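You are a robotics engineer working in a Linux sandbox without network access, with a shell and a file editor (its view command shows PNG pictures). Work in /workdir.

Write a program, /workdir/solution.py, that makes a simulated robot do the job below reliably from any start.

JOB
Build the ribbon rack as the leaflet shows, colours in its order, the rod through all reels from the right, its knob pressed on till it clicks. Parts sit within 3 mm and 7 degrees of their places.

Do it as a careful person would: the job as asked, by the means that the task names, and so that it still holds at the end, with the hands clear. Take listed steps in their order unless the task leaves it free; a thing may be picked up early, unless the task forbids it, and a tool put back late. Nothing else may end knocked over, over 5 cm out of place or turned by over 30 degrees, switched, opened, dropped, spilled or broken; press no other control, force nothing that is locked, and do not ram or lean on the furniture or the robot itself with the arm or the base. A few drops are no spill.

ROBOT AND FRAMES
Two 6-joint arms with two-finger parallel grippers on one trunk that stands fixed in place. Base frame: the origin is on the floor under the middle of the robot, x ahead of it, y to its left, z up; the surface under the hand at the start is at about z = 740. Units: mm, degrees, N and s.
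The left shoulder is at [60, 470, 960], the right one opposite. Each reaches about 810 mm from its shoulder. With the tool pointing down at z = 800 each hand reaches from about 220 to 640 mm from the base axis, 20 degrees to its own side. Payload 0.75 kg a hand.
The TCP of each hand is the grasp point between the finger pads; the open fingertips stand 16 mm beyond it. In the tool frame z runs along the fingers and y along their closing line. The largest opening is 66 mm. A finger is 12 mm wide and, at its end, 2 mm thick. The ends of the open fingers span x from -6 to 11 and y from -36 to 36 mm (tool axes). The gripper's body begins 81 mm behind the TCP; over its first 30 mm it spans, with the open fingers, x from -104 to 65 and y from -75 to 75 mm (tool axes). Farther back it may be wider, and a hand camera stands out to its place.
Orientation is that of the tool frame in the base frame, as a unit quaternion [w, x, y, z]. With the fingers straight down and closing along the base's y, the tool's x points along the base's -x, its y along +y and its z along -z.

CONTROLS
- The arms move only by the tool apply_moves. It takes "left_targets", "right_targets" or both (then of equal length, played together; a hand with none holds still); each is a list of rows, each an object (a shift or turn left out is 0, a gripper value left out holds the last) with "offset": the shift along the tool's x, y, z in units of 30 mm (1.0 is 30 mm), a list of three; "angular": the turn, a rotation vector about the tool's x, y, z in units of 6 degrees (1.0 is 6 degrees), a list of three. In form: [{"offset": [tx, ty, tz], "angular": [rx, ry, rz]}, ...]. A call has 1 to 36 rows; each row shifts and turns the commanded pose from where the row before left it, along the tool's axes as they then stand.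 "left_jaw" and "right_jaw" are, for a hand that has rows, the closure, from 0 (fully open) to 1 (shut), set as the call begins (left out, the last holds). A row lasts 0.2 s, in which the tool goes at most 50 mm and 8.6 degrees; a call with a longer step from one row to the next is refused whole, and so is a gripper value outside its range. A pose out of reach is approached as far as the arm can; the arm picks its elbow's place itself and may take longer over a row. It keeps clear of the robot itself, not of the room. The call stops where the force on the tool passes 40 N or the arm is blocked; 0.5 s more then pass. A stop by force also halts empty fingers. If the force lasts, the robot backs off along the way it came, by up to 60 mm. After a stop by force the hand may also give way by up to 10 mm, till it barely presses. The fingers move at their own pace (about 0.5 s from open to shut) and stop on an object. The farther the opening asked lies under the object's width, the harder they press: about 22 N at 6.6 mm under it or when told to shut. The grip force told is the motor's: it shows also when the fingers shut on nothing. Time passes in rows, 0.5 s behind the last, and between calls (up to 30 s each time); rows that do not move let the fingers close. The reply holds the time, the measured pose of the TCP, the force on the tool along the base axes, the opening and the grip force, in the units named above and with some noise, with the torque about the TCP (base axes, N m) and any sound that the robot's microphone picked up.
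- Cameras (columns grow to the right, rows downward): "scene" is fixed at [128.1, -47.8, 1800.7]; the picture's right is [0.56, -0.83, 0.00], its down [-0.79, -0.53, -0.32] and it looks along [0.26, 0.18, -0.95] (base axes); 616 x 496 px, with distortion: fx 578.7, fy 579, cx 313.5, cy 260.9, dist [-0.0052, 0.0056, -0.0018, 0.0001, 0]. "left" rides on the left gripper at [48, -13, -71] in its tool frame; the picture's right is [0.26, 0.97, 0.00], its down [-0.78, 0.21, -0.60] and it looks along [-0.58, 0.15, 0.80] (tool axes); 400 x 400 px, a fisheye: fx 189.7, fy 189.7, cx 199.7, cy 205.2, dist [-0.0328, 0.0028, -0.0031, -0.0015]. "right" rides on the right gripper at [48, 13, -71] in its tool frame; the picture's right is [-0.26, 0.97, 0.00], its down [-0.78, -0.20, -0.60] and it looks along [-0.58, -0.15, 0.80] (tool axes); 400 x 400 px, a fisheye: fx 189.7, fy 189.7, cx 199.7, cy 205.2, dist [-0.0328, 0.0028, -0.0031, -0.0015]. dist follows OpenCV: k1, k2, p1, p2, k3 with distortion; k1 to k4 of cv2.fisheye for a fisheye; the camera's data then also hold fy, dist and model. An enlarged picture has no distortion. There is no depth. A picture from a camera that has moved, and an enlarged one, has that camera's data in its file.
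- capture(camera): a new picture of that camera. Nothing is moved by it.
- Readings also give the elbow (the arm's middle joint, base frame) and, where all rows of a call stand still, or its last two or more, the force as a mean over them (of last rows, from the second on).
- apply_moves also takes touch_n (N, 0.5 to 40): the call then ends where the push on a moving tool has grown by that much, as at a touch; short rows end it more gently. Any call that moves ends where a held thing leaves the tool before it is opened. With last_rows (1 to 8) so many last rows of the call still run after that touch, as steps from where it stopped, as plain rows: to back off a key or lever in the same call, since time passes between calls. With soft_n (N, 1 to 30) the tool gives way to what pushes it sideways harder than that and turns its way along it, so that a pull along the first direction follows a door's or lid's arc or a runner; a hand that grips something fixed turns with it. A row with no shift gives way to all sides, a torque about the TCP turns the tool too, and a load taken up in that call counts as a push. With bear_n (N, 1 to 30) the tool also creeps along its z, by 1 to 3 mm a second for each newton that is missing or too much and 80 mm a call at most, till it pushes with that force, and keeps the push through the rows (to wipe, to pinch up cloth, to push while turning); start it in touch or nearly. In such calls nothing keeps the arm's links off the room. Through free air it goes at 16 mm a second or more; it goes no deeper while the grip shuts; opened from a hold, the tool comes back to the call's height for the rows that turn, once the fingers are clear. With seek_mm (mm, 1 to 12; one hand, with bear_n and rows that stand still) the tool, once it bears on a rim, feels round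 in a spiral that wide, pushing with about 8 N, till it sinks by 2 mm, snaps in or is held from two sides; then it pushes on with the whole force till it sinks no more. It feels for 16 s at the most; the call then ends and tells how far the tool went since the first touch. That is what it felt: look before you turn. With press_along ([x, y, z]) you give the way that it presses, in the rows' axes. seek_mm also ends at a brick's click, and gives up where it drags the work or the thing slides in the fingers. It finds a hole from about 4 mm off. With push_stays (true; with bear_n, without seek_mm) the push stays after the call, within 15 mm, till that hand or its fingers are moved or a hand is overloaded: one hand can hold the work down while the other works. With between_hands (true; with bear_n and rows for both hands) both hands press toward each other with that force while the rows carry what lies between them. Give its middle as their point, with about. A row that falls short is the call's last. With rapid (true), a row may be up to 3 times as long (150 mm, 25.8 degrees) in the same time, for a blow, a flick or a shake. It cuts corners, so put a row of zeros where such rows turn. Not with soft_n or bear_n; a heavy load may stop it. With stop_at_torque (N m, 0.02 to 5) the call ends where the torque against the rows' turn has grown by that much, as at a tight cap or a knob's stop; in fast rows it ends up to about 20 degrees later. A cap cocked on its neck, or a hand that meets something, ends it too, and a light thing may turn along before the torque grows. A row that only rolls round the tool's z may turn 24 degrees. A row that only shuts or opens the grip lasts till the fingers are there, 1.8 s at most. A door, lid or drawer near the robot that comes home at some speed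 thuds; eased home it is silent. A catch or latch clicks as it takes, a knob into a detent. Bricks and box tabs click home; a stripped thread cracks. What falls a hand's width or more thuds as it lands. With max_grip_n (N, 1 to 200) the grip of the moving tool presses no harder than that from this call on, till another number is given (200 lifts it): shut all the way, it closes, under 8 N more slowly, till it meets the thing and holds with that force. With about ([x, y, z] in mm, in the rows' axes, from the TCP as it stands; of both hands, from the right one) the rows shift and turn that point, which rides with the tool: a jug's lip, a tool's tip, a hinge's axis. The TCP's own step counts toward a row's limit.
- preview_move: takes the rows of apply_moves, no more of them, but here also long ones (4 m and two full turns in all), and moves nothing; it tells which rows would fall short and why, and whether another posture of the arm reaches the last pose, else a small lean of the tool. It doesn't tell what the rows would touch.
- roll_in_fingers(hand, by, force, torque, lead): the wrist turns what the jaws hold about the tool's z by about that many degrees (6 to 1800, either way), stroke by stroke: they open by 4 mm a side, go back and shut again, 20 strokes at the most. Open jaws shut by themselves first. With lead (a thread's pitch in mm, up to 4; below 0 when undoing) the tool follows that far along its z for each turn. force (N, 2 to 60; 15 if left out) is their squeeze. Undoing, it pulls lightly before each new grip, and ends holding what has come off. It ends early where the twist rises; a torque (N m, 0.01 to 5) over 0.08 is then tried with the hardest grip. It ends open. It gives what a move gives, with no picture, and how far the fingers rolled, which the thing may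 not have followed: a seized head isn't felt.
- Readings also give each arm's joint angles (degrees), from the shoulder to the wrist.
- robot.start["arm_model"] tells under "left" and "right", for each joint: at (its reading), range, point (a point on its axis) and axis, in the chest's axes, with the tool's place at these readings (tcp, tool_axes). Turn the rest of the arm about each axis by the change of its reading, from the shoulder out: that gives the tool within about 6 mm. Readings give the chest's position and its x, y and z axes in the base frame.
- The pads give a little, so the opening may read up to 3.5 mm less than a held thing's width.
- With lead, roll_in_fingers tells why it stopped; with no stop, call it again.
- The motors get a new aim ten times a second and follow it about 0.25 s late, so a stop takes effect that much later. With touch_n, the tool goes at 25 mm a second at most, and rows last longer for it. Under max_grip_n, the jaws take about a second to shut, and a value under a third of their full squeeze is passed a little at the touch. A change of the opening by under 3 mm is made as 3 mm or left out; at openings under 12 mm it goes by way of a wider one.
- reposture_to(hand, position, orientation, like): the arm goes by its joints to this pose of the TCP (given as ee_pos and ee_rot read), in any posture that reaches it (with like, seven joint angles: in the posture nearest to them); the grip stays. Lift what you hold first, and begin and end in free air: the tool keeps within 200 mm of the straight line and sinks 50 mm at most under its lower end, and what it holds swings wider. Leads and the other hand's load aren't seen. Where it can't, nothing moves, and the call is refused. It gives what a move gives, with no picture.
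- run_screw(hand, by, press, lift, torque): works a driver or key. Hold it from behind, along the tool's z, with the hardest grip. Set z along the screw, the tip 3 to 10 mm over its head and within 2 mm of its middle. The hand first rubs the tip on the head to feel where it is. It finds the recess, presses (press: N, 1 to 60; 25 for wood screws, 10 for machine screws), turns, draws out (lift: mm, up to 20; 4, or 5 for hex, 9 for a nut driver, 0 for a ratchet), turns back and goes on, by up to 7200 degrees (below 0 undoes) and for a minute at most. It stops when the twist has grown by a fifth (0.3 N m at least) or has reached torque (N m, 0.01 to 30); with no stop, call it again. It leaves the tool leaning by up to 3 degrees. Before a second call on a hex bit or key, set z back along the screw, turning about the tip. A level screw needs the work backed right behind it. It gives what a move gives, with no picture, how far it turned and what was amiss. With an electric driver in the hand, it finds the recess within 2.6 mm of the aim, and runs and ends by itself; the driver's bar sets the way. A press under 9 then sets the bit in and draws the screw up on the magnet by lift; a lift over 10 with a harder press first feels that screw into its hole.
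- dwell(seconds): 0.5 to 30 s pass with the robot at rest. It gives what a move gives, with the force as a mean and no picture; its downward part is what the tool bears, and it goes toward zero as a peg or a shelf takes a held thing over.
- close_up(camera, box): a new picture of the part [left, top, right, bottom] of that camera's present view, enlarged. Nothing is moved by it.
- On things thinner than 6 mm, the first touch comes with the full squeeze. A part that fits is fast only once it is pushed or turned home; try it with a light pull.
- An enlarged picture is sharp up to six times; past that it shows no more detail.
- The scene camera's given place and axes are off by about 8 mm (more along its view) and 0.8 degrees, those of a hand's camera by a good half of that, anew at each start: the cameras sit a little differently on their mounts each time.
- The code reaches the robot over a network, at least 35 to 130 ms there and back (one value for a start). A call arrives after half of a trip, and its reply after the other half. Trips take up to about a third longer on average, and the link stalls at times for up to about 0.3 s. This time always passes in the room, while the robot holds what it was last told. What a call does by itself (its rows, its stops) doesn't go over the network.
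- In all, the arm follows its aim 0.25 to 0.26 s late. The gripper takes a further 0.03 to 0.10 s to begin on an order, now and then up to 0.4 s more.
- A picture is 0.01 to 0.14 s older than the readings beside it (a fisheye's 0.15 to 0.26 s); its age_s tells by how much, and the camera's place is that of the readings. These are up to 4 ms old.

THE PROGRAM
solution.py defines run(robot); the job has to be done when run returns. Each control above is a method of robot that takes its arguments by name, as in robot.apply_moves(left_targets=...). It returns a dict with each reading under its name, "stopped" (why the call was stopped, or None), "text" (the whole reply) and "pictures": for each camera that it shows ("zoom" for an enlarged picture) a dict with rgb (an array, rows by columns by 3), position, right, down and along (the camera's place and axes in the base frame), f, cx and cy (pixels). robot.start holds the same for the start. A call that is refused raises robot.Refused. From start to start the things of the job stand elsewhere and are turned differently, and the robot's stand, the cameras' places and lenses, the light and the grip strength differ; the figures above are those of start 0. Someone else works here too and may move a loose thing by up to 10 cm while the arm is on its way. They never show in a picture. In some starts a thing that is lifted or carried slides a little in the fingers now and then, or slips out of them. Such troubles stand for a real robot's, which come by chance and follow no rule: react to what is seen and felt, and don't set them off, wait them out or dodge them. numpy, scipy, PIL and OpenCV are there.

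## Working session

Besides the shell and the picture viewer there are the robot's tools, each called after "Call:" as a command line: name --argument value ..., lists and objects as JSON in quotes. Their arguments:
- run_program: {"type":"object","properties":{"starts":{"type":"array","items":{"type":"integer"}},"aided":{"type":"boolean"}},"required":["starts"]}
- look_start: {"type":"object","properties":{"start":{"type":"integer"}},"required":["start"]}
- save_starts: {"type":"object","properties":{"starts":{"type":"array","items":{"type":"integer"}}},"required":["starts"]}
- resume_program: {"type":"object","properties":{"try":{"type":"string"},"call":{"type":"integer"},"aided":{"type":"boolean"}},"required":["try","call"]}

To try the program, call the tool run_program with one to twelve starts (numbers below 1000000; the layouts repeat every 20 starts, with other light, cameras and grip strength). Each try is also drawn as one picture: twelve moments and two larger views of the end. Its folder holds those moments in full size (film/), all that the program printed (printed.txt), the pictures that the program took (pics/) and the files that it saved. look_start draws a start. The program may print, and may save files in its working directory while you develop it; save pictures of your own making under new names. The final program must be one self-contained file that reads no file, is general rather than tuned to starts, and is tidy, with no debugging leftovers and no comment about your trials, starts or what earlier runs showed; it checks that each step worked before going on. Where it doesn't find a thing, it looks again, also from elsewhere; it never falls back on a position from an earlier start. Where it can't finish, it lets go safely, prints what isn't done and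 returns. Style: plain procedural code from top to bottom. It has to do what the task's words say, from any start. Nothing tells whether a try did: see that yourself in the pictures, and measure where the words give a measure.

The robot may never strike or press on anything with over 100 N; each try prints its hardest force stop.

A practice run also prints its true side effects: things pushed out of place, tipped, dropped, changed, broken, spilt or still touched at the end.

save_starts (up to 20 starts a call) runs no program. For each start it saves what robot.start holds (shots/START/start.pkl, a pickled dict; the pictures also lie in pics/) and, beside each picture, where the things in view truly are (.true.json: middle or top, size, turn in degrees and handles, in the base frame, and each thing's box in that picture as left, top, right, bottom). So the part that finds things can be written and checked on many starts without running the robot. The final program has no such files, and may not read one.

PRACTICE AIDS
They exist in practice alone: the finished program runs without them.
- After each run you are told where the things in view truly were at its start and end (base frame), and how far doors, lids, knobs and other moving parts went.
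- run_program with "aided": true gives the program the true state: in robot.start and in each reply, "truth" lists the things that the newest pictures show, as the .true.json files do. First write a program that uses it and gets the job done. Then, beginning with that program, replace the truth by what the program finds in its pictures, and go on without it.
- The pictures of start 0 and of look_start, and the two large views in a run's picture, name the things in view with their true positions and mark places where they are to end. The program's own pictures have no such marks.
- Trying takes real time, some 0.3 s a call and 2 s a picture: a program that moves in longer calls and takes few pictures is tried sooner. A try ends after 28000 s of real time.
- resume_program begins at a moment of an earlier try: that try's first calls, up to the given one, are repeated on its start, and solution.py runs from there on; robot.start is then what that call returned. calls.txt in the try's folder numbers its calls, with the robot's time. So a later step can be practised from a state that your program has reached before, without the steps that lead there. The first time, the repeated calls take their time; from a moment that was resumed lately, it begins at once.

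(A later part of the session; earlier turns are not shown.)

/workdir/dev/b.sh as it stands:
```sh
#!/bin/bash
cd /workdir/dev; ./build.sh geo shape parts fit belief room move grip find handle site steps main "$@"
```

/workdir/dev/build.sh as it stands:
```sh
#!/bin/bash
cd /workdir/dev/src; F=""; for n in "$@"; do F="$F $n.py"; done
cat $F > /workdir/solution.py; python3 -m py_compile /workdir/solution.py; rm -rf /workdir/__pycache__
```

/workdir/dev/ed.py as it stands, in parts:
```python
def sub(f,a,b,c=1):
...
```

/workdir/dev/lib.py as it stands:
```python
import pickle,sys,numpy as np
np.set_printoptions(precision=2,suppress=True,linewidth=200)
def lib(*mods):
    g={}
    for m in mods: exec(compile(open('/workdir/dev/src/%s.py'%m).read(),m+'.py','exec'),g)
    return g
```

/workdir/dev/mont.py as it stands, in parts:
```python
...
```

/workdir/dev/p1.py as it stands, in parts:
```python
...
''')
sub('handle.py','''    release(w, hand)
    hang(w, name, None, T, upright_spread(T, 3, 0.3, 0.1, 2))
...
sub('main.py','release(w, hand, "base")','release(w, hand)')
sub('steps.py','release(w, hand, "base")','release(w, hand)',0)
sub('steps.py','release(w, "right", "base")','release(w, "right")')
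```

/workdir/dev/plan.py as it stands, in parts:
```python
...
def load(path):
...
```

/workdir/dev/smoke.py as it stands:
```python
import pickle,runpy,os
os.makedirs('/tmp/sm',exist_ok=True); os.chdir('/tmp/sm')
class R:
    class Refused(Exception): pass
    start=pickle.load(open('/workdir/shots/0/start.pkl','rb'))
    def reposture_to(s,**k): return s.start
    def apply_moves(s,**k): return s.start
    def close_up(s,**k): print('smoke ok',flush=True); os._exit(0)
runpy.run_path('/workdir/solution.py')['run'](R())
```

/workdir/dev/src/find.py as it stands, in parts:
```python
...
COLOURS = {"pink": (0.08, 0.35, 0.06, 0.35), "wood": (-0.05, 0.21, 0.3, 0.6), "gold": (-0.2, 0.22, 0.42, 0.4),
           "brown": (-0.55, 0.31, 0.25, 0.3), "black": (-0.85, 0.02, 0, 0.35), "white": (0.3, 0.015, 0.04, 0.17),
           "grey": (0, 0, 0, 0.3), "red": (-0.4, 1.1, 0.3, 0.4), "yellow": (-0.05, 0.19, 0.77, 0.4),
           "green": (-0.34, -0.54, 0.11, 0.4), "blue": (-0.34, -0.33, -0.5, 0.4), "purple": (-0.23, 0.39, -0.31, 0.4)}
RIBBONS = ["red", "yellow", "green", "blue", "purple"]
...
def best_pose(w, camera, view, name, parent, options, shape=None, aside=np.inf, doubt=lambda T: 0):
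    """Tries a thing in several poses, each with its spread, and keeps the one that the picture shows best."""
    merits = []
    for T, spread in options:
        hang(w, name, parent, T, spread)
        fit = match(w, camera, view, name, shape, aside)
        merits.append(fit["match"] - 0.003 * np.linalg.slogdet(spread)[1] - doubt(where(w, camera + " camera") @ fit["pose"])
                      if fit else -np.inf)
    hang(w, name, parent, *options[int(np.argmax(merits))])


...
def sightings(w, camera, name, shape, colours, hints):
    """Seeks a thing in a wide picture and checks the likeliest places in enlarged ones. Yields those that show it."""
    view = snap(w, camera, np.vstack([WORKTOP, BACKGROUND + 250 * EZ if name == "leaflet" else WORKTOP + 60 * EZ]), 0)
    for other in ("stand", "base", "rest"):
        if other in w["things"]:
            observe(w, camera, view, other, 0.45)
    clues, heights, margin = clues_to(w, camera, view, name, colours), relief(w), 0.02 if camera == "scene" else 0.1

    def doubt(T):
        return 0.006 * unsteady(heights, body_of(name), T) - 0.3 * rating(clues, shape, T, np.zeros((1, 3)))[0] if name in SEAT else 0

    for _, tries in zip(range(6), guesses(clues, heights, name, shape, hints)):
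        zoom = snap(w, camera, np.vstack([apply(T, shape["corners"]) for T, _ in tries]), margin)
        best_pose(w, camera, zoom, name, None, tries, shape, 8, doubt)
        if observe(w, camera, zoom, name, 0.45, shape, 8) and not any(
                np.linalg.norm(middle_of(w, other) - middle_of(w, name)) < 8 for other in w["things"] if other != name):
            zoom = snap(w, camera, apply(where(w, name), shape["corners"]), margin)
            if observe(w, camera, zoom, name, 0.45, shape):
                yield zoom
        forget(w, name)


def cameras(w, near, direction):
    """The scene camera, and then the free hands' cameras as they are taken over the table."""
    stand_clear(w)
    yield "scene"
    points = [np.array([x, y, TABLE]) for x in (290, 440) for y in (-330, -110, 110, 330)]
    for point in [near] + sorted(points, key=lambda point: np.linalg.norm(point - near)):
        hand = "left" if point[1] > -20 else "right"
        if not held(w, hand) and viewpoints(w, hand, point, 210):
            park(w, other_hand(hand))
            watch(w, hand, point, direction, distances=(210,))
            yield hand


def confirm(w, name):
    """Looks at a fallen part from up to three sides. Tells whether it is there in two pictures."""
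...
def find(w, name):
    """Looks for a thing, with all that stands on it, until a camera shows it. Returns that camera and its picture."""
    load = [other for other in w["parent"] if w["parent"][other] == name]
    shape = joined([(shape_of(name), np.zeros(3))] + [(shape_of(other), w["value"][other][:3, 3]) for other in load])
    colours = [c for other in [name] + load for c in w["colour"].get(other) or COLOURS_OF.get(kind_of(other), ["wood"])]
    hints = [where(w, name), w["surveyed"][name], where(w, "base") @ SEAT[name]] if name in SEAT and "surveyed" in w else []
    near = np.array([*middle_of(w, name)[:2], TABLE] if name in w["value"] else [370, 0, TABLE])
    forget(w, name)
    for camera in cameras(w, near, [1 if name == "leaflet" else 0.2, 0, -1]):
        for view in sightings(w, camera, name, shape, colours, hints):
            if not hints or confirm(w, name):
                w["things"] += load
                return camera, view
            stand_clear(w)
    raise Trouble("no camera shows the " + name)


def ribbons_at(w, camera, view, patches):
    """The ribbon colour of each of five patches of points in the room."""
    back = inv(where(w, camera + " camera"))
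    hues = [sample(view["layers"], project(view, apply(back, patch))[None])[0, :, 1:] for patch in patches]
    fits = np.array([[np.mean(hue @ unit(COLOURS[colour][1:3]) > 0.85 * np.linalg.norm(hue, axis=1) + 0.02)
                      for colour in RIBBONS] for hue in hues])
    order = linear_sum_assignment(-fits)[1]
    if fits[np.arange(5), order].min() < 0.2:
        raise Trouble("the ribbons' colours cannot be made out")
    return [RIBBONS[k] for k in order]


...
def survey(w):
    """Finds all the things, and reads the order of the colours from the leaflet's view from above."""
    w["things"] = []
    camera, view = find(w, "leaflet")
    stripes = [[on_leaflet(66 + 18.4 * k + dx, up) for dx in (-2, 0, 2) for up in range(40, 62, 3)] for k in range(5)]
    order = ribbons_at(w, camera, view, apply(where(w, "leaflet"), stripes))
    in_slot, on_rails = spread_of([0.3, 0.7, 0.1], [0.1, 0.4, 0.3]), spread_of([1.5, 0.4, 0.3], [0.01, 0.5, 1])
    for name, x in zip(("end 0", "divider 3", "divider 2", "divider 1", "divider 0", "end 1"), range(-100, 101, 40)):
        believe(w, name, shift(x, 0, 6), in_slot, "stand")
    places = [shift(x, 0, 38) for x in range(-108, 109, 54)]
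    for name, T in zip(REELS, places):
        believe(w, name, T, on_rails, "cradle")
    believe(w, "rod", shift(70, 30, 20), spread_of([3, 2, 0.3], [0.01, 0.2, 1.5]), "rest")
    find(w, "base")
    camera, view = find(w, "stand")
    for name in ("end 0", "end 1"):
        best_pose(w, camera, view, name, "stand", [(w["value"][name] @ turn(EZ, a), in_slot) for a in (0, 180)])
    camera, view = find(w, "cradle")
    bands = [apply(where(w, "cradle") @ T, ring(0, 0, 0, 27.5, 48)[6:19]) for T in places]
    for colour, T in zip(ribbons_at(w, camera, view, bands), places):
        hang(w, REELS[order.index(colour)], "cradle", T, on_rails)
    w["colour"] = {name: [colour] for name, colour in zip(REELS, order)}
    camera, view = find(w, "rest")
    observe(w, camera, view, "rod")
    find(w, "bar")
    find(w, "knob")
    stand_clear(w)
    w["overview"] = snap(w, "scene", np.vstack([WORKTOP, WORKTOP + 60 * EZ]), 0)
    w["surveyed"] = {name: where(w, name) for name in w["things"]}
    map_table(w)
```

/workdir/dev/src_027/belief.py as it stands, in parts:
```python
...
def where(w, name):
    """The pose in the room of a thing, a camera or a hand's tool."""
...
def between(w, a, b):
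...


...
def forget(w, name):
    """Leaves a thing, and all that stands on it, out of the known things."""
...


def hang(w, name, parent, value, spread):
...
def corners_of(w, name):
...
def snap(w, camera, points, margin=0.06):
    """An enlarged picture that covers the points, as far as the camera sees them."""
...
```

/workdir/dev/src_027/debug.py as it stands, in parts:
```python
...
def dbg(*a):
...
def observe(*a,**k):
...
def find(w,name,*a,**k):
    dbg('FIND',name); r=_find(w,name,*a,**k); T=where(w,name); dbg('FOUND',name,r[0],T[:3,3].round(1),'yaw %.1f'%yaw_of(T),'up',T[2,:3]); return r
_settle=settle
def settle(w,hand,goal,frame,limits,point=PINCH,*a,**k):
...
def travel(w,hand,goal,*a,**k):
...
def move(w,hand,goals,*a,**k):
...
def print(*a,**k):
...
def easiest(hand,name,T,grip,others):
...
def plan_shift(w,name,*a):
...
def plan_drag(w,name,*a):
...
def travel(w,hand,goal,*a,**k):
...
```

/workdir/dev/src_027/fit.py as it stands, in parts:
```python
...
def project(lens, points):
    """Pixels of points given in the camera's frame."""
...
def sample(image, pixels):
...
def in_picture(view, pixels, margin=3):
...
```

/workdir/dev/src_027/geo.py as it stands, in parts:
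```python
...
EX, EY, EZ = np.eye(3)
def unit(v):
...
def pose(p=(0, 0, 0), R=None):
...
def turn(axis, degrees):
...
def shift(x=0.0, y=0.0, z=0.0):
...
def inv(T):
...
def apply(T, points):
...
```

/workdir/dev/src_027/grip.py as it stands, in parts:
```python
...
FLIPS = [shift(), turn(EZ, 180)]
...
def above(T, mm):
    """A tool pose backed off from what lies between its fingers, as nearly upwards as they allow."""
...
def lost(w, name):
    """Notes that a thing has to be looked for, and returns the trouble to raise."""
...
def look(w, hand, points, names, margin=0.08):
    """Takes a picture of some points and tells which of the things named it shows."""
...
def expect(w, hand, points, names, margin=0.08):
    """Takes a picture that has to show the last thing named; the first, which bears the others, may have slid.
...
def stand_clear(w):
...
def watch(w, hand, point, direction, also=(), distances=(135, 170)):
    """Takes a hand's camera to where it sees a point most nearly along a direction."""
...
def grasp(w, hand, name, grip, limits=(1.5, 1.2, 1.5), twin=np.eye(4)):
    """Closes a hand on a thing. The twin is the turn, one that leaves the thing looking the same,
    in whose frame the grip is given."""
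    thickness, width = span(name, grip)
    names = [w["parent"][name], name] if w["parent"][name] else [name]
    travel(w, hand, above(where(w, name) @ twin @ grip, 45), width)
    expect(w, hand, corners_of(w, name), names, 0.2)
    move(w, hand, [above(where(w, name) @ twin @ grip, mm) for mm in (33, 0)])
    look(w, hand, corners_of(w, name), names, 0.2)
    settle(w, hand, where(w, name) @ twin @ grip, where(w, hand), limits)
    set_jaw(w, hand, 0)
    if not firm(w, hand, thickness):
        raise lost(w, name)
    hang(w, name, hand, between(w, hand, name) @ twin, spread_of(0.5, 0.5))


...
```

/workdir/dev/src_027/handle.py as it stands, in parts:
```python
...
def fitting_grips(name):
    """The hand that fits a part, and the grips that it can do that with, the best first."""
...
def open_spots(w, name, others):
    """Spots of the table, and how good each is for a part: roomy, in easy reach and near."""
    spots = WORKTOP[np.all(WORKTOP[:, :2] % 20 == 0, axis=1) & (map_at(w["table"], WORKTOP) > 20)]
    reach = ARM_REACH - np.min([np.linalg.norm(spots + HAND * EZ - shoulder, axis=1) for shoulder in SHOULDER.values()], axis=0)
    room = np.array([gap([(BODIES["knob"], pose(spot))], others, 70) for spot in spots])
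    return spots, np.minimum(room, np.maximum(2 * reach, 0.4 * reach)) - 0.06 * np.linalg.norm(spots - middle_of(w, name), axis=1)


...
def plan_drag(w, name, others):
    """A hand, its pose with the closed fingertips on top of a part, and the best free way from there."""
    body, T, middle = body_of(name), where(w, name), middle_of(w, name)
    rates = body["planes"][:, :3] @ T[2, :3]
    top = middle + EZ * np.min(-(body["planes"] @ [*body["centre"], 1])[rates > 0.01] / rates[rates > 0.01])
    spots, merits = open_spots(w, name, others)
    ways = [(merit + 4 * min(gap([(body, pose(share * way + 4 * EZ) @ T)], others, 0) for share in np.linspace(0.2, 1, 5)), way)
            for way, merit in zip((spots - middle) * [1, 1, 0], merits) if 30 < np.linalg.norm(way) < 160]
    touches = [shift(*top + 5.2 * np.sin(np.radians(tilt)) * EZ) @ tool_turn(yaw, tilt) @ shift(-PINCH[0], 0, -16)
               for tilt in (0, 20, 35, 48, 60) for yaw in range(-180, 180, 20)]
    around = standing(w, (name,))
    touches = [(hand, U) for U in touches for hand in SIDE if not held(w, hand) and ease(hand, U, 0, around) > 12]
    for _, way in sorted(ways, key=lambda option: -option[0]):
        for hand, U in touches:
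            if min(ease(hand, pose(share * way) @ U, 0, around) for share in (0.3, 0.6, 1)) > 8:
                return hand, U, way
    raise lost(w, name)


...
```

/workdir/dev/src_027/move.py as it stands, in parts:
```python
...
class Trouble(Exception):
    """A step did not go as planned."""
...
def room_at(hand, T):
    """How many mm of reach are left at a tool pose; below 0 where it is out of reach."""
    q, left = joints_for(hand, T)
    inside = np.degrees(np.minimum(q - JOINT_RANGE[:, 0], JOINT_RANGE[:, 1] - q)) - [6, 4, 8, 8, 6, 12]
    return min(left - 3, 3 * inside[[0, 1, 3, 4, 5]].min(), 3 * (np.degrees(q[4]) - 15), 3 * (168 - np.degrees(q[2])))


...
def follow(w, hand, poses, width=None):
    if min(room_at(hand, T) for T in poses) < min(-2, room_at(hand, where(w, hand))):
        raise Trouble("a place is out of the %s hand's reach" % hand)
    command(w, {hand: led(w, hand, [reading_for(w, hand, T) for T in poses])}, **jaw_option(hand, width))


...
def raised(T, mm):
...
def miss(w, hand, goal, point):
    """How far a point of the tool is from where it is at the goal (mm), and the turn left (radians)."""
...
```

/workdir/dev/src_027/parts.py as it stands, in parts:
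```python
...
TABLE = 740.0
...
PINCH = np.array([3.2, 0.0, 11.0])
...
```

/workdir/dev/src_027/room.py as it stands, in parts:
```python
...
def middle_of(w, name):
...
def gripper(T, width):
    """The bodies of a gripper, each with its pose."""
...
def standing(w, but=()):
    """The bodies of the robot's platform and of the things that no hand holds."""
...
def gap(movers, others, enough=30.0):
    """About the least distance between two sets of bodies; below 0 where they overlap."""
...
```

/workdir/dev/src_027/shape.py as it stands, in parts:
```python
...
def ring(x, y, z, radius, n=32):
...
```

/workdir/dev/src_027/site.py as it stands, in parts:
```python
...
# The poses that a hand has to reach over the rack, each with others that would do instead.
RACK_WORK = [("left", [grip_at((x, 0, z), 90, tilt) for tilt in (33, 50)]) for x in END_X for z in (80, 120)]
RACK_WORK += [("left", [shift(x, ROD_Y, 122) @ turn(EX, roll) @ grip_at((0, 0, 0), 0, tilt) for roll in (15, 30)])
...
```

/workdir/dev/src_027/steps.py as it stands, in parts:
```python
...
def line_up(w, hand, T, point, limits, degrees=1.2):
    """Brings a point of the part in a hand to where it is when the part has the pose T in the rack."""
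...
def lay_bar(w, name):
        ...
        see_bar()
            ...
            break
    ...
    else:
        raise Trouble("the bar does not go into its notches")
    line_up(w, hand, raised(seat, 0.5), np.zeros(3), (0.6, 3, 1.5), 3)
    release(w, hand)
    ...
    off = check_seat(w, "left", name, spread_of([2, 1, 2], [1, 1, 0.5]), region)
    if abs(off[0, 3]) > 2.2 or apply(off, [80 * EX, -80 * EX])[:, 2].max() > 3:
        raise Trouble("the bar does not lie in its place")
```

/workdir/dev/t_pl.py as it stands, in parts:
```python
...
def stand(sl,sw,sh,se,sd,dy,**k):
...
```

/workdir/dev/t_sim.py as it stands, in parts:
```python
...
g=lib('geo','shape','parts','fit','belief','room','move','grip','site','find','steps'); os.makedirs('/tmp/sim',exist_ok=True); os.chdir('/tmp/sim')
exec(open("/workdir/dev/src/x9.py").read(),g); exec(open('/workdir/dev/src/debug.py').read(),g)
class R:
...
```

```bash
cd /workdir/dev; cat > e28.py <<'E'
from ed import sub
# find / survey
sub('find.py','''def cameras(w, near, direction):
    """The scene camera, and then the free hands' cameras as they are taken over the table."""
    stand_clear(w)
''','''def cameras(w, name):
    """The scene camera, and then the free hands' cameras as they are taken over the table, first to where a thing was."""
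    near = np.array([*middle_of(w, name)[:2], TABLE] if name in w["value"] else [370, 0, TABLE])
    stand_clear(w)
''')
sub('find.py','''            watch(w, hand, point, direction, distances=(210,))''','''            watch(w, hand, point, [1 if name == "leaflet" else 0.2, 0, -1], distances=(210,))''')
sub('find.py','''until a camera shows it. Returns that camera and its picture."""''','''until a camera shows it."""''')
sub('find.py','''    near = np.array([*middle_of(w, name)[:2], TABLE] if name in w["value"] else [370, 0, TABLE])
    forget(w, name)
    for camera in cameras(w, near, [1 if name == "leaflet" else 0.2, 0, -1]):
        for view in sightings(w, camera, name, shape, colours, hints):
            if not hints or confirm(w, name):
                w["things"] += load
                return camera, view
''','''    forget(w, name)
    for camera in cameras(w, name):
        for _ in sightings(w, camera, name, shape, colours, hints):
            if not hints or confirm(w, name):
                w["things"] += load
                return
''')
sub('find.py','''checks the likeliest places in enlarged ones. Yields those that show it."""''','''checks the likeliest places in enlarged ones. Pauses at each that shows it."""''')
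sub('find.py','''            zoom = snap(w, camera, apply(where(w, name), shape["corners"]), margin)
            if observe(w, camera, zoom, name, 0.45, shape):
                yield zoom
''','''            if observe(w, camera, snap(w, camera, apply(where(w, name), shape["corners"]), margin), name, 0.45, shape):
                yield
''')
sub('find.py','''def ribbons_at(w, camera, view, patches):
    """The ribbon colour of each of five patches of points in the room."""
    back = inv(where(w, camera + " camera"))
    hues = [sample(view["layers"], project(view, apply(back, patch))[None])[0, :, 1:] for patch in patches]
    fits = np.array([[np.mean(hue @ unit(COLOURS[colour][1:3]) > 0.85 * np.linalg.norm(hue, axis=1) + 0.02)
                      for colour in RIBBONS] for hue in hues])
    order = linear_sum_assignment(-fits)[1]
    if fits[np.arange(5), order].min() < 0.2:
        raise Trouble("the ribbons' colours cannot be made out")
    return [RIBBONS[k] for k in order]
''','''def views_of(w, name):
    """Enlarged pictures of a thing and of what stands on it, from one camera after another."""
    for camera in cameras(w, name):
        points = np.vstack([corners_of(w, other) for other in w["things"] if name in (other, w["parent"][other])])
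        view = snap(w, camera, points, 0.02 if camera == "scene" else 0.1)
        if observe(w, camera, view, name):
            yield camera, view
    raise Trouble("no camera shows the %s well enough" % name)


def ribbons_on(w, name, patches):
    """The ribbon colour of each of five patches of points on a thing. Four of them have to show."""
    for camera, view in views_of(w, name):
        pixels = project(view, apply(between(w, camera + " camera", name), patches))
        hues = sample(view["layers"], pixels)[..., 1:] * in_picture(view, pixels)[..., None]
        fits = np.array([np.mean(hues @ unit(COLOURS[colour][1:3]) > 0.85 * np.linalg.norm(hues, axis=2) + 0.02, axis=1)
                         for colour in RIBBONS]).T
        order = linear_sum_assignment(-fits)[1]
        if np.sum(fits[np.arange(5), order] > 0.2) >= 4:
            return [RIBBONS[k] for k in order]


def tell_ends(w, spread):
    """Finds which way round each end is in the stand."""
    unsure = ["end 0", "end 1"]
    for camera, view in views_of(w, "stand"):
        for name in list(unsure):
            lead = best_pose(w, camera, view, name, "stand", [(w["value"][name] @ F, spread) for F in FLIPS])
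            if lead > 0.04 and observe(w, camera, view, name, 0.4):
                unsure.remove(name)
        if not unsure:
            return
''')
sub('find.py','''keeps the one that the picture shows best."""''','''keeps the one that the picture shows best.
    Returns its lead over the worst."""''')
sub('find.py','''                      if fit else -np.inf)
    hang(w, name, parent, *options[int(np.argmax(merits))])
''','''                      if fit else -1)
    hang(w, name, parent, *options[int(np.argmax(merits))])
    return np.ptp(merits)
''')
sub('find.py','''    camera, view = find(w, "leaflet")
''','''    find(w, "leaflet")
''')
sub('find.py','''    order = ribbons_at(w, camera, view, apply(where(w, "leaflet"), stripes))''','''    order = ribbons_on(w, "leaflet", stripes)''')
sub('find.py','''    find(w, "base")
    camera, view = find(w, "stand")
    for name in ("end 0", "end 1"):
        best_pose(w, camera, view, name, "stand", [(w["value"][name] @ turn(EZ, a), in_slot) for a in (0, 180)])
    camera, view = find(w, "cradle")
    bands = [apply(where(w, "cradle") @ T, ring(0, 0, 0, 27.5, 48)[6:19]) for T in places]
    for colour, T in zip(ribbons_at(w, camera, view, bands), places):
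''','''    for name in ("base", "stand", "cradle", "rest", "bar", "knob"):
        find(w, name)
    tell_ends(w, in_slot)
    bands = [apply(T, ring(0, 0, 0, 27.5, 48)[6:19]) for T in places]
    for colour, T in zip(ribbons_on(w, "cradle", bands), places):
''')
sub('find.py','''    camera, view = find(w, "rest")
    observe(w, camera, view, "rod")
    find(w, "bar")
    find(w, "knob")
''','''    observe(w, *next(views_of(w, "rest")), "rod")
''')
sub('debug.py','''dbg('FOUND',name,r[0],T''','''dbg('FOUND',name,T''')
# drag
sub('handle.py','np.maximum(2 * reach, 0.4 * reach)','np.maximum(2 * reach, reach)')
sub('handle.py','30 < np.linalg.norm(way) < 160','30 < np.linalg.norm(way) < 260')
# reach
sub('move.py','- [6, 4, 8, 8, 6, 12]','- [6, 3, 8, 8, 6, 12]')
sub('move.py','< min(-2, room_at(hand, where(w, hand)))','< min(-4, room_at(hand, where(w, hand)))')
sub('site.py','for z in (80, 120)','for z in (72, 120)')
# grasp
sub('grip.py','''    travel(w, hand, above(where(w, name) @ twin @ grip, 45), width)
    expect(w, hand, corners_of(w, name), names, 0.2)
    move(w, hand, [above(where(w, name) @ twin @ grip, mm) for mm in (33, 0)])
    look(w, hand, corners_of(w, name), names, 0.2)
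    settle(w, hand, where(w, name) @ twin @ grip, where(w, hand), limits)
''','''
    def goal():
        return where(w, name) @ twin @ grip

    planned = gap(gripper(goal(), width), standing(w, (name,)), 2)
    travel(w, hand, above(goal(), 45), width)
    expect(w, hand, corners_of(w, name), names, 0.2)
    if gap(gripper(goal(), width), standing(w, (name,))) < planned - 3:
        raise Trouble("the %s needs another grip where it is now" % name)
    move(w, hand, [above(goal(), mm) for mm in (33, 0)])
    if miss(w, hand, goal(), PINCH)[0][2] < -6:
        raise lost(w, name)
    expect(w, hand, corners_of(w, name), names, 0.2)
    settle(w, hand, goal(), where(w, hand), limits)
''')
sub('steps.py','line_up(w, hand, raised(seat, 0.5), np.zeros(3), (0.6, 3, 1.5), 3)','line_up(w, hand, shift(-0.5, 0, 0.5) @ seat, np.zeros(3), (0.6, 3, 1.5), 3)')
sub('steps.py','if abs(off[0, 3]) > 2.2 or','if abs(off[0, 3] + 0.4) > 2 or')
E
python3 e28.py; ./b.sh debug; python3 lint.py; python3 smoke.py; cat t_drag.py; python3 lg.py 027_start43 0 900 'DRAG|FOUND|SHIFT|PRINT' | tail -40
```

```text
shadows run in load_world
unused globals ['_stepwrap', '_truth', 'load_world', 'seat_plate', 'seat_reel', 'z']
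smoke ok
from lib import *
import time
g=lib(*'geo shape parts fit belief room move grip find handle site steps'.split()); globals().update(g)
for f,name in (('24_123','divider 0'),('29_155','divider 1'),('25_178','divider 3'),('27_125','divider 0')):
    w=pickle.load(open('/tmp/w_%s.pkl'%f,'rb')); w['table']=np.pad(w['table'],((0,12),(0,0))); t=time.time()
    others=standing(w,(name,))
    try:
        h,U,way=plan_drag(w,name,others); print(f,middle_of(w,name),h,U[:3,3],U[:3,2],way,'%.0fs'%(time.time()-t))
    except Trouble as e: print(f,e)
    t=time.time(); fitter,grips=fitting_grips(name)
    r=plan_shift(w,name,others,lambda T: any(easiest(fitter, name, T, grip, others)[0] > 15 for grip in grips)); print('  plan',r and (r[0],r[3][:3,3],r[3][2,:3]),'%.0fs'%(time.time()-t))
22 FOUND bar scene [441.2 -247.6 745.8] yaw -74.7 up [-0. 0. 1.]
25 FOUND knob scene [260.5 106.8 749.4] yaw 175.9 up [-1. -0. 0.]
51 PRINT Trouble while laying the base: stopped in row 21 (left hand): the held thing left the tool; the commanded pose is now the measured one
52 PRINT Trouble while laying the base: the base has slipped out of the fingers
59 FOUND base scene [454.9 34.3 740.] yaw -88.6 up [-0. -0. 1.]
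81 PRINT Trouble while setting in the end 1: injected drop
82 PRINT Trouble while setting in the end 1: the end 1 has slipped out of the fingers
93 FOUND end 1 scene [531.1 24.2 744.4] yaw -125.1 up [-1. -0. -0.]
94 SHIFT none 1.4s
94 DRAG end 1 left [564.0 28.3 766.7] tool z [0.4 -0.3 -0.8] way [10.9 95.8 -0.] 1.3s
98 PRINT Trouble while setting in the end 1: the end 1 is not where it was
109 FOUND end 1 scene [540.6 107.9 744.3] yaw -171.5 up [-1. -0. -0.]
110 SHIFT none 1.9s
110 DRAG end 1 left [578.1 110.3 766.7] tool z [0.0 -0.3 -0.9] way [-18.5 -27.9 -0.] 1.0s
115 PRINT Trouble while setting in the end 1: the end 1 is not where it was
126 FOUND end 1 scene [528.8 92.6 744.6] yaw 129.4 up [-1. 0. -0.]
127 SHIFT none 2.8s
127 DRAG end 1 left [566.3 94.7 766.9] tool z [0.0 -0.3 -0.9] way [13.1 27.7 -0.] 1.6s
131 PRINT Trouble while setting in the end 1: the end 1 is not where it was
142 FOUND end 1 scene [539. 112.2 744.3] yaw 148.9 up [-1. 0. -0.]
143 SHIFT none 1.3s
143 DRAG end 1 left [576.5 114.4 766.7] tool z [0.0 -0.3 -0.9] way [-16.9 -32.0 -0.] 2.3s
147 PRINT Trouble while setting in the end 1: the end 1 is not where it was
158 FOUND end 1 scene [529.8 91.1 744.5] yaw 107.1 up [-1. 0. -0.]
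159 SHIFT none 0.8s
159 DRAG end 1 left [567.3 93.2 766.8] tool z [0.0 -0.3 -0.9] way [12.2 29.1 -0.] 1.5s
167 PRINT Trouble while setting in the end 1: the end 1 is not where it was
178 FOUND end 1 scene [538. 107.4 744.6] yaw 140.6 up [-1. 0. -0.]
179 SHIFT none 1.6s
179 DRAG end 1 left [575.5 109.6 767.] tool z [0.0 -0.3 -0.9] way [-15.9 -27.2 -0.] 1.4s
186 PRINT Trouble while setting in the end 1: the end 1 is not where it was
197 FOUND end 1 scene [530.4 93.2 744.4] yaw 101.0 up [-1. 0. -0.]
198 SHIFT none 0.9s
198 DRAG end 1 left [567.1 94.9 766.8] tool z [0.1 -0.3 -0.9] way [31.5 27.1 -0.] 0.9s
202 PRINT Trouble while setting in the end 1: the end 1 is not where it was
213 FOUND end 1 scene [551.4 107.1 744.2] yaw 42.4 up [-1. 0. 0.]
214 SHIFT none 1.0s
214 DRAG end 1 left [588.0 106.8 766.6] tool z [0.1 -0.3 -0.9] way [-29.3 -24.7 -0.] 0.9s
218 PRINT Trouble while setting in the end 1: the end 1 is not where it was
222 PRINT Not done: setting in the end 1, setting in the end 0, setting in the divider 0, setting in the divider 1, setting in the divider 2, setting in t
```

```bash
cd /workdir/dev; ls ../runs/027_start43/*.pkl; cat > t_drag2.py <<'E'
from lib import *
import time,glob
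g=lib(*'geo shape parts fit belief room move grip find handle site steps'.split()); globals().update(g)
w=pickle.load(open('../runs/027_start43/w_94.pkl' if glob.glob('../runs/027_start43/w_94.pkl') else sorted(glob.glob('../runs/027_start43/w_9*.pkl'))[-1],'rb'))
name='end 1'
print(w['lost'],[ (n,middle_of(w,n).round()) for n in ('base','stand','cradle','rest','bar','knob','leaflet',name)])
for it in range(5):
    others=standing(w,(name,)); t=time.time()
    fitter,grips=fitting_grips(name)
    r=plan_shift(w,name,others,lambda T: any(easiest(fitter, name, T, grip, others)[0] > 15 for grip in grips)); print('  plan',r and (r[0],r[3][:3,3],r[3][2,:3]),'%.0fs'%(time.time()-t))
    if r: break
    h,U,way=plan_drag(w,name,others); print(middle_of(w,name),h,U[:3,3],U[:3,2],way,'%.0fs'%(time.time()-t))
    w['value'][name]=pose(way)@w['value'][name]
E
python3 t_drag2.py
```

```text
../runs/027_start43/calls.pkl
../runs/027_start43/w_0.pkl
../runs/027_start43/w_110.pkl
../runs/027_start43/w_115.pkl
../runs/027_start43/w_127.pkl
../runs/027_start43/w_131.pkl
../runs/027_start43/w_143.pkl
../runs/027_start43/w_147.pkl
../runs/027_start43/w_159.pkl
../runs/027_start43/w_167.pkl
../runs/027_start43/w_179.pkl
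../runs/027_start43/w_186.pkl
../runs/027_start43/w_198.pkl
../runs/027_start43/w_2.pkl
../runs/027_start43/w_202.pkl
../runs/027_start43/w_214.pkl
../runs/027_start43/w_26.pkl
../runs/027_start43/w_51.pkl
../runs/027_start43/w_52.pkl
../runs/027_start43/w_70.pkl
../runs/027_start43/w_81.pkl
../runs/027_start43/w_82.pkl
../runs/027_start43/w_94.pkl
../runs/027_start43/w_98.pkl
[] [('base', array([451.,  36., 749.])), ('stand', array([511., 286., 749.])), ('cradle', array([321., 358., 746.])), ('rest', array([ 298., -249.,  748.])), ('bar', array([ 444., -247.,  746.])), ('knob', array([262., 106., 750.])), ('leaflet', array([751., -49., 870.])), ('end 1', array([569.,  24., 744.]))]
  plan None 1s
[569.08  24.11 744.36] left [564.06  28.33 766.79] [ 0.44 -0.37 -0.82] [-9.08 95.89 -0.  ] 2s
  plan None 1s
[560.   120.   744.36] left [558.11 121.58 766.77] [ 0.26 -0.22 -0.94] [-140.   80.   -0.] 2s
  plan ('left', array([281.  , -32.91, 744.5 ]), array([-1.,  0.,  0.])) 1s
```

```bash
cd /workdir/dev; ls ../runs/027_start43/film | head -20; python3 mont.py 1 1.3 $(ls ../runs/027_start43/film/* | sed -n 7p)
```

```text
00_0s.png
01_30s.png
02_74s.png
03_108s.png
04_143s.png
05_186s.png
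06_244s.png
07_317s.png
08_408s.png
09_523s.png
10_666s.png
11_758s.png
```

View /workdir/dev/v.png

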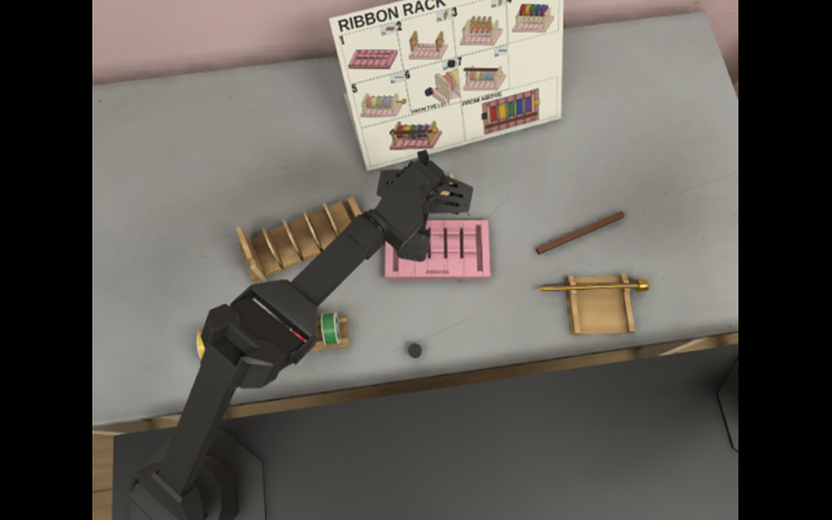

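```bash
cd /workdir/dev; timeout 300 python3 t_drag.py 2>&1 | tail -9; echo '{"end":0.3,"divider":0.3,"reel":0.2,"rod":0.4,"knob":0.5,"bar":0.4,"most":1,"rows":14,"seed":1,"only":[3,2,9,6,8,12,15,17]}' > inject.json; cp -r src src_028; ./b.sh debug; python3 smoke.py
```

```text
24_123 [679.    93.89 770.  ] left [674.12 102.33 816.95] [ 0.37 -0.64 -0.67] [-119.     66.11   -0.  ] 1s
  plan None 1s
29_155 [595.67 154.5  758.75] left [595.24 156.93 778.66] [ 0.06 -0.34 -0.94] [-135.67  125.5    -0.  ] 1s
  plan None 1s
25_178 [342.06  -7.28 752.67] left [338.86  -7.28 770.84] [-0. -0. -1.] [-42.06  27.28  -0.  ] 1s
  plan ('right', array([ 300.  , -143.45,  742.  ]), array([-1.,  0.,  0.])) 1s
27_125 [437.91  29.25 756.83] right [436.02  27.67 776.92] [ 0.26  0.22 -0.94] [  22.09 -129.25   -0.  ] 1s
  plan ('right', array([ 478.27, -131.65,  742.  ]), array([-1.,  0.,  0.])) 1s
smoke ok
```

Call:
run_program --starts '[43,47,71,42,49,46,48,50,52,54,55,57]' --aided true

```text
start 43: the program ran to its end; ended at 2923 s after 1094 calls; force stops 0; side effects: none; picture: runs/028_start43/film.png
truly, at the start (base frame, mm): ribbon rack base middle [501.0, 16.0, 752.0], turned -12.0 degrees; rack end middle [477.0, 382.0, 784.0], turned -73.0 degrees; rack divider middle [489.0, 344.0, 783.0], turned -73.0 degrees; rack divider middle [500.0, 306.0, 783.0], turned -73.0 degrees; rack divider middle [512.0, 267.0, 783.0], turned -73.0 degrees; rack divider middle [523.0, 229.0, 783.0], turned -73.0 degrees; rack end middle [535.0, 191.0, 784.0], turned -73.0 degrees; red satin reel middle [316.0, 304.0, 778.0], turned 89.0 degrees; yellow satin reel middle [318.0, 466.0, 778.0], turned 89.0 degrees; green satin reel middle [315.0, 250.0, 778.0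], turned 89.0 degrees; blue satin reel middle [317.0, 412.0, 778.0], turned 89.0 degrees; purple satin reel middle [316.0, 358.0, 778.0], turned 89.0 degrees; reel rod middle [328.0, -239.0, 760.0], turned -7.0 degrees; guide bar middle [443.0, -246.0, 746.0], turned -74.0 degrees; rod knob middle [259.0, 106.0, 750.0], turned 84.0 degrees; slotted stand middle [506.0, 287.0, 750.0], turned -73.0 degrees
truly, at the end (base frame, mm): ribbon rack base middle [447.0, 34.0, 752.0], turned -98.0 degrees; rack end middle [458.0, 114.0, 786.0], turned -98.0 degrees; rack divider middle [450.0, -13.0, 785.0], turned -98.0 degrees; rack divider middle [455.0, 17.0, 785.0], turned -98.0 degrees; rack divider middle [459.0, 48.0, 785.0], turned 82.0 degrees; rack divider middle [463.0, 79.0, 785.0], turned -98.0 degrees; rack end middle [435.0, -45.0, 786.0], turned -98.0 degrees; red satin reel middle [465.0, 93.0, 789.0], turned 171.0 degrees; yellow satin reel middle [461.0, 64.0, 789.0], turned 171.0 degrees; green satin reel middle [456.0, 33.0, 789.0], turned 171.0 degrees; blue satin reel middle [452.0, 3.0, 789.0], turned -9.0 degrees; purple satin reel middle [447.0, -29.0, 789.0], turned -9.0 degrees; reel rod middle [456.0, 32.0, 792.0], turned -10.0 degrees; guide bar middle [414.0, 39.0, 818.0], turned -98.0 degrees; rod knob middle [471.0, 127.0, 792.0], turned -9.0 degrees; reel cradle middle [315.0, 358.0, 747.0], turned -91.0 degrees
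[55] Trouble while laying the base: stopped in row 19 (left hand): the held thing left the tool; the commanded pose is now the measured
[56] Trouble while laying the base: the base has slipped out of the fingers
[81] INJECT end 1
[85] Trouble while setting in the end 1: injected drop
[86] Trouble while setting in the end 1: the end 1 has slipped out of the fingers
[113] Trouble while setting in the end 1: the end 1 is not where it was
[219] INJECT divider 1
[223] Trouble while setting in the divider 1: injected drop
[224] Trouble while setting in the divider 1: the divider 1 has slipped out of the fingers
[324] Trouble while setting in the divider 1: the divider 1 is not where it was
[337] Trouble while setting in the divider 1: the divider 1 is not where it was
[504] Trouble while setting in the divider 1: the divider 1 is not where it was
[541] Trouble while setting in the divider 1: the divider 1 is not where it was
[579] Trouble while setting in the divider 1: the divider 1 is not where it was
[591] Trouble while setting in the divider 1: the divider 1 is not where it was
[683] INJECT divider 3
[687] Trouble while setting in the divider 3: injected drop
[688] Trouble while setting in the divider 3: the divider 3 has slipped out of the fingers
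[974] INJECT bar
[978] Trouble while laying the bar: injected drop
[980] Trouble while laying the bar: the bar has slipped out of the fingers
[1055] Trouble while laying the bar: the bar does not lie in its place
[1093] The rack is built.
worst bar [-0.4 -1.4  0. ] x: -0.8 -0.1 -0.3 -0.0 0.2 -0.4 1.1 -0.7 -0.3 -1.0 0.4 -0.6 -0.2 -0.4
calls 1094 cpu 1098 rss 417

start 47: the program ran to its end; ended at 1116 s after 557 calls; force stops 0; side effects: none; picture: runs/028_start47/film.png
truly, at the start (base frame, mm): ribbon rack base middle [457.0, -72.0, 752.0], turned 11.0 degrees; rack end middle [512.0, 250.0, 784.0], turned -103.0 degrees; rack divider middle [503.0, 211.0, 783.0], turned -103.0 degrees; rack divider middle [494.0, 172.0, 783.0], turned -103.0 degrees; rack divider middle [486.0, 133.0, 783.0], turned -103.0 degrees; rack divider middle [477.0, 94.0, 783.0], turned -103.0 degrees; rack end middle [468.0, 55.0, 784.0], turned -103.0 degrees; red satin reel middle [302.0, 169.0, 778.0], turned 67.0 degrees; yellow satin reel middle [365.0, 318.0, 778.0], turned 67.0 degrees; green satin reel middle [280.0, 120.0, 778.0], turned 67.0 degrees; blue satin reel middle [344.0, 269.0, 778.0], turned 67.0 degrees; purple satin reel middle [323.0, 219.0, 778.0], turned 67.0 degrees; reel rod middle [325.0, -283.0, 760.0], turned -4.0 degrees; guide bar middle [420.0, -332.0, 746.0], turned 79.0 degrees; rod knob middle [267.0, -8.0, 750.0], turned 108.0 degrees; reel cradle middle [323.0, 219.0, 747.0], turned -113.0 degrees
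truly, at the end (base frame, mm): ribbon rack base middle [316.0, -40.0, 752.0], turned -100.0 degrees; rack end middle [330.0, 38.0, 786.0], turned -100.0 degrees; rack divider middle [318.0, -88.0, 785.0], turned -100.0 degrees; rack divider middle [323.0, -57.0, 785.0], turned -100.0 degrees; rack divider middle [328.0, -26.0, 785.0], turned -100.0 degrees; rack divider middle [334.0, 4.0, 785.0], turned -100.0 degrees; rack end middle [303.0, -119.0, 786.0], turned -100.0 degrees; red satin reel middle [336.0, 18.0, 789.0], turned 170.0 degrees; yellow satin reel middle [331.0, -10.0, 789.0], turned -9.0 degrees; green satin reel middle [326.0, -40.0, 789.0], turned 170.0 degrees; blue satin reel middle [321.0, -71.0, 789.0], turned 170.0 degrees; purple satin reel middle [315.0, -102.0, 789.0], turned 170.0 degrees; reel rod middle [325.0, -45.0, 792.0], turned -20.0 degrees; guide bar middle [285.0, -35.0, 818.0], turned -100.0 degrees; rod knob middle [341.0, 50.0, 792.0], turned 170.0 degrees; rod rest middle [294.0, -295.0, 751.0], turned -93.0 degrees
[398] Trouble while pressing the knob on: the knob is not where it was
[556] The rack is built.
worst knob [ 2.3 -1.  -0.5] x: 0.8 0.1 0.0 -0.4 0.0 0.4 1.4 -1.1 -1.7 -1.3 -0.8 2.1 2.3 0.5
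calls 557 cpu 280 rss 373

start 71: the program ran to its end; ended at 378 s after 204 calls; force stops 0; side effects: none; picture: runs/028_start71/film.png
truly, at the start (base frame, mm): ribbon rack base middle [451.0, -273.0, 752.0], turned -86.0 degrees; rack end middle [480.0, 217.0, 784.0], turned -105.0 degrees; rack divider middle [469.0, 178.0, 783.0], turned -105.0 degrees; rack divider middle [459.0, 139.0, 783.0], turned -105.0 degrees; rack divider middle [449.0, 101.0, 783.0], turned -105.0 degrees; rack divider middle [439.0, 62.0, 783.0], turned -105.0 degrees; rack end middle [429.0, 23.0, 784.0], turned -105.0 degrees; red satin reel middle [252.0, 140.0, 778.0], turned 80.0 degrees; yellow satin reel middle [281.0, 300.0, 778.0], turned 79.0 degrees; green satin reel middle [242.0, 87.0, 778.0], turned 80.0 degrees; blue satin reel middle [271.0, 247.0, 778.0], turned 79.0 degrees; purple satin reel middle [262.0, 193.0, 778.0], turned 80.0 degrees; reel rod middle [276.0, -394.0, 760.0], turned -7.0 degrees; guide bar middle [312.0, -140.0, 746.0], turned -104.0 degrees; rod knob middle [236.0, -95.0, 750.0], turned 141.0 degrees; slotted stand middle [454.0, 120.0, 750.0], turned -105.0 degrees
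truly, at the end (base frame, mm): ribbon rack base middle [346.0, -100.0, 752.0], turned -115.0 degrees; rack end middle [480.0, 217.0, 784.0], turned -105.0 degrees; rack divider middle [469.0, 178.0, 783.0], turned -105.0 degrees; rack divider middle [459.0, 139.0, 783.0], turned -105.0 degrees; rack divider middle [449.0, 101.0, 783.0], turned -105.0 degrees; rack divider middle [439.0, 62.0, 783.0], turned -105.0 degrees; rack end middle [499.0, -98.0, 778.0], turned -150.0 degrees; red satin reel middle [252.0, 140.0, 778.0], turned 80.0 degrees; yellow satin reel middle [281.0, 300.0, 778.0], turned 79.0 degrees; green satin reel middle [242.0, 87.0, 778.0], turned 80.0 degrees; blue satin reel middle [271.0, 247.0, 778.0], turned 79.0 degrees; purple satin reel middle [262.0, 193.0, 778.0], turned 80.0 degrees; reel rod middle [276.0, -394.0, 760.0], turned -7.0 degrees; guide bar middle [462.0, -456.0, 746.0], turned -180.0 degrees; rod knob middle [236.0, -95.0, 750.0], turned 141.0 degrees; rod rest middle [245.0, -404.0, 751.0], turned -96.0 degrees
[64] Trouble while laying the base: stopped in row 19 (right hand): the held thing left the tool; the commanded pose is now the measure
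[66] Trouble while laying the base: the base has slipped out of the fingers
[108] Trouble while setting in the end 1: a place is out of the left hand's reach
[117] Trouble while setting in the end 1: a place is out of the left hand's reach
[126] Trouble while setting in the end 1: a place is out of the left hand's reach
[133] Trouble while setting in the end 1: a place is out of the left hand's reach
[140] Trouble while setting in the end 1: a place is out of the left hand's reach
[155] Trouble while setting in the end 1: a place is out of the left hand's reach
[164] Trouble while setting in the end 1: a place is out of the left hand's reach
[174] Trouble while setting in the end 1: a place is out of the left hand's reach
[185] Trouble while setting in the end 1: a place is out of the left hand's reach
[192] Trouble while setting in the end 1: a place is out of the left hand's reach
[203] Not done: setting in the end 1, setting in the end 0, setting in the divider 0, setting in the divider 1, setting in the divider 2
worst bar [273.6 287.6 -72. ] x: 13.5 -146.5 -139.6 -170.6 -201.6 -232.6 -115.8 -304.1 -125.5 -313.8 -292.0 294.7 137.2 273.6
calls 204 cpu 128 rss 384

start 42: the program ran to its end; ended at 1361 s after 747 calls; force stops 0; side effects: none; picture: runs/028_start42/film.png
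truly, at the start (base frame, mm): ribbon rack base middle [387.0, -14.0, 752.0], turned 71.0 degrees; rack end middle [444.0, 373.0, 784.0], turned -91.0 degrees; rack divider middle [443.0, 333.0, 783.0], turned -91.0 degrees; rack divider middle [442.0, 293.0, 783.0], turned -91.0 degrees; rack divider middle [441.0, 253.0, 783.0], turned -91.0 degrees; rack divider middle [440.0, 213.0, 783.0], turned -91.0 degrees; rack end middle [439.0, 173.0, 784.0], turned -91.0 degrees; red satin reel middle [259.0, 262.0, 778.0], turned 89.0 degrees; yellow satin reel middle [263.0, 424.0, 778.0], turned 88.0 degrees; green satin reel middle [258.0, 208.0, 778.0], turned 89.0 degrees; blue satin reel middle [262.0, 370.0, 778.0], turned 88.0 degrees; purple satin reel middle [260.0, 316.0, 778.0], turned 89.0 degrees; reel rod middle [280.0, -262.0, 760.0], turned 25.0 degrees; guide bar middle [437.0, -217.0, 746.0], turned 155.0 degrees; rod knob middle [355.0, 243.0, 750.0], turned -52.0 degrees; slotted stand middle [442.0, 273.0, 750.0], turned -91.0 degrees
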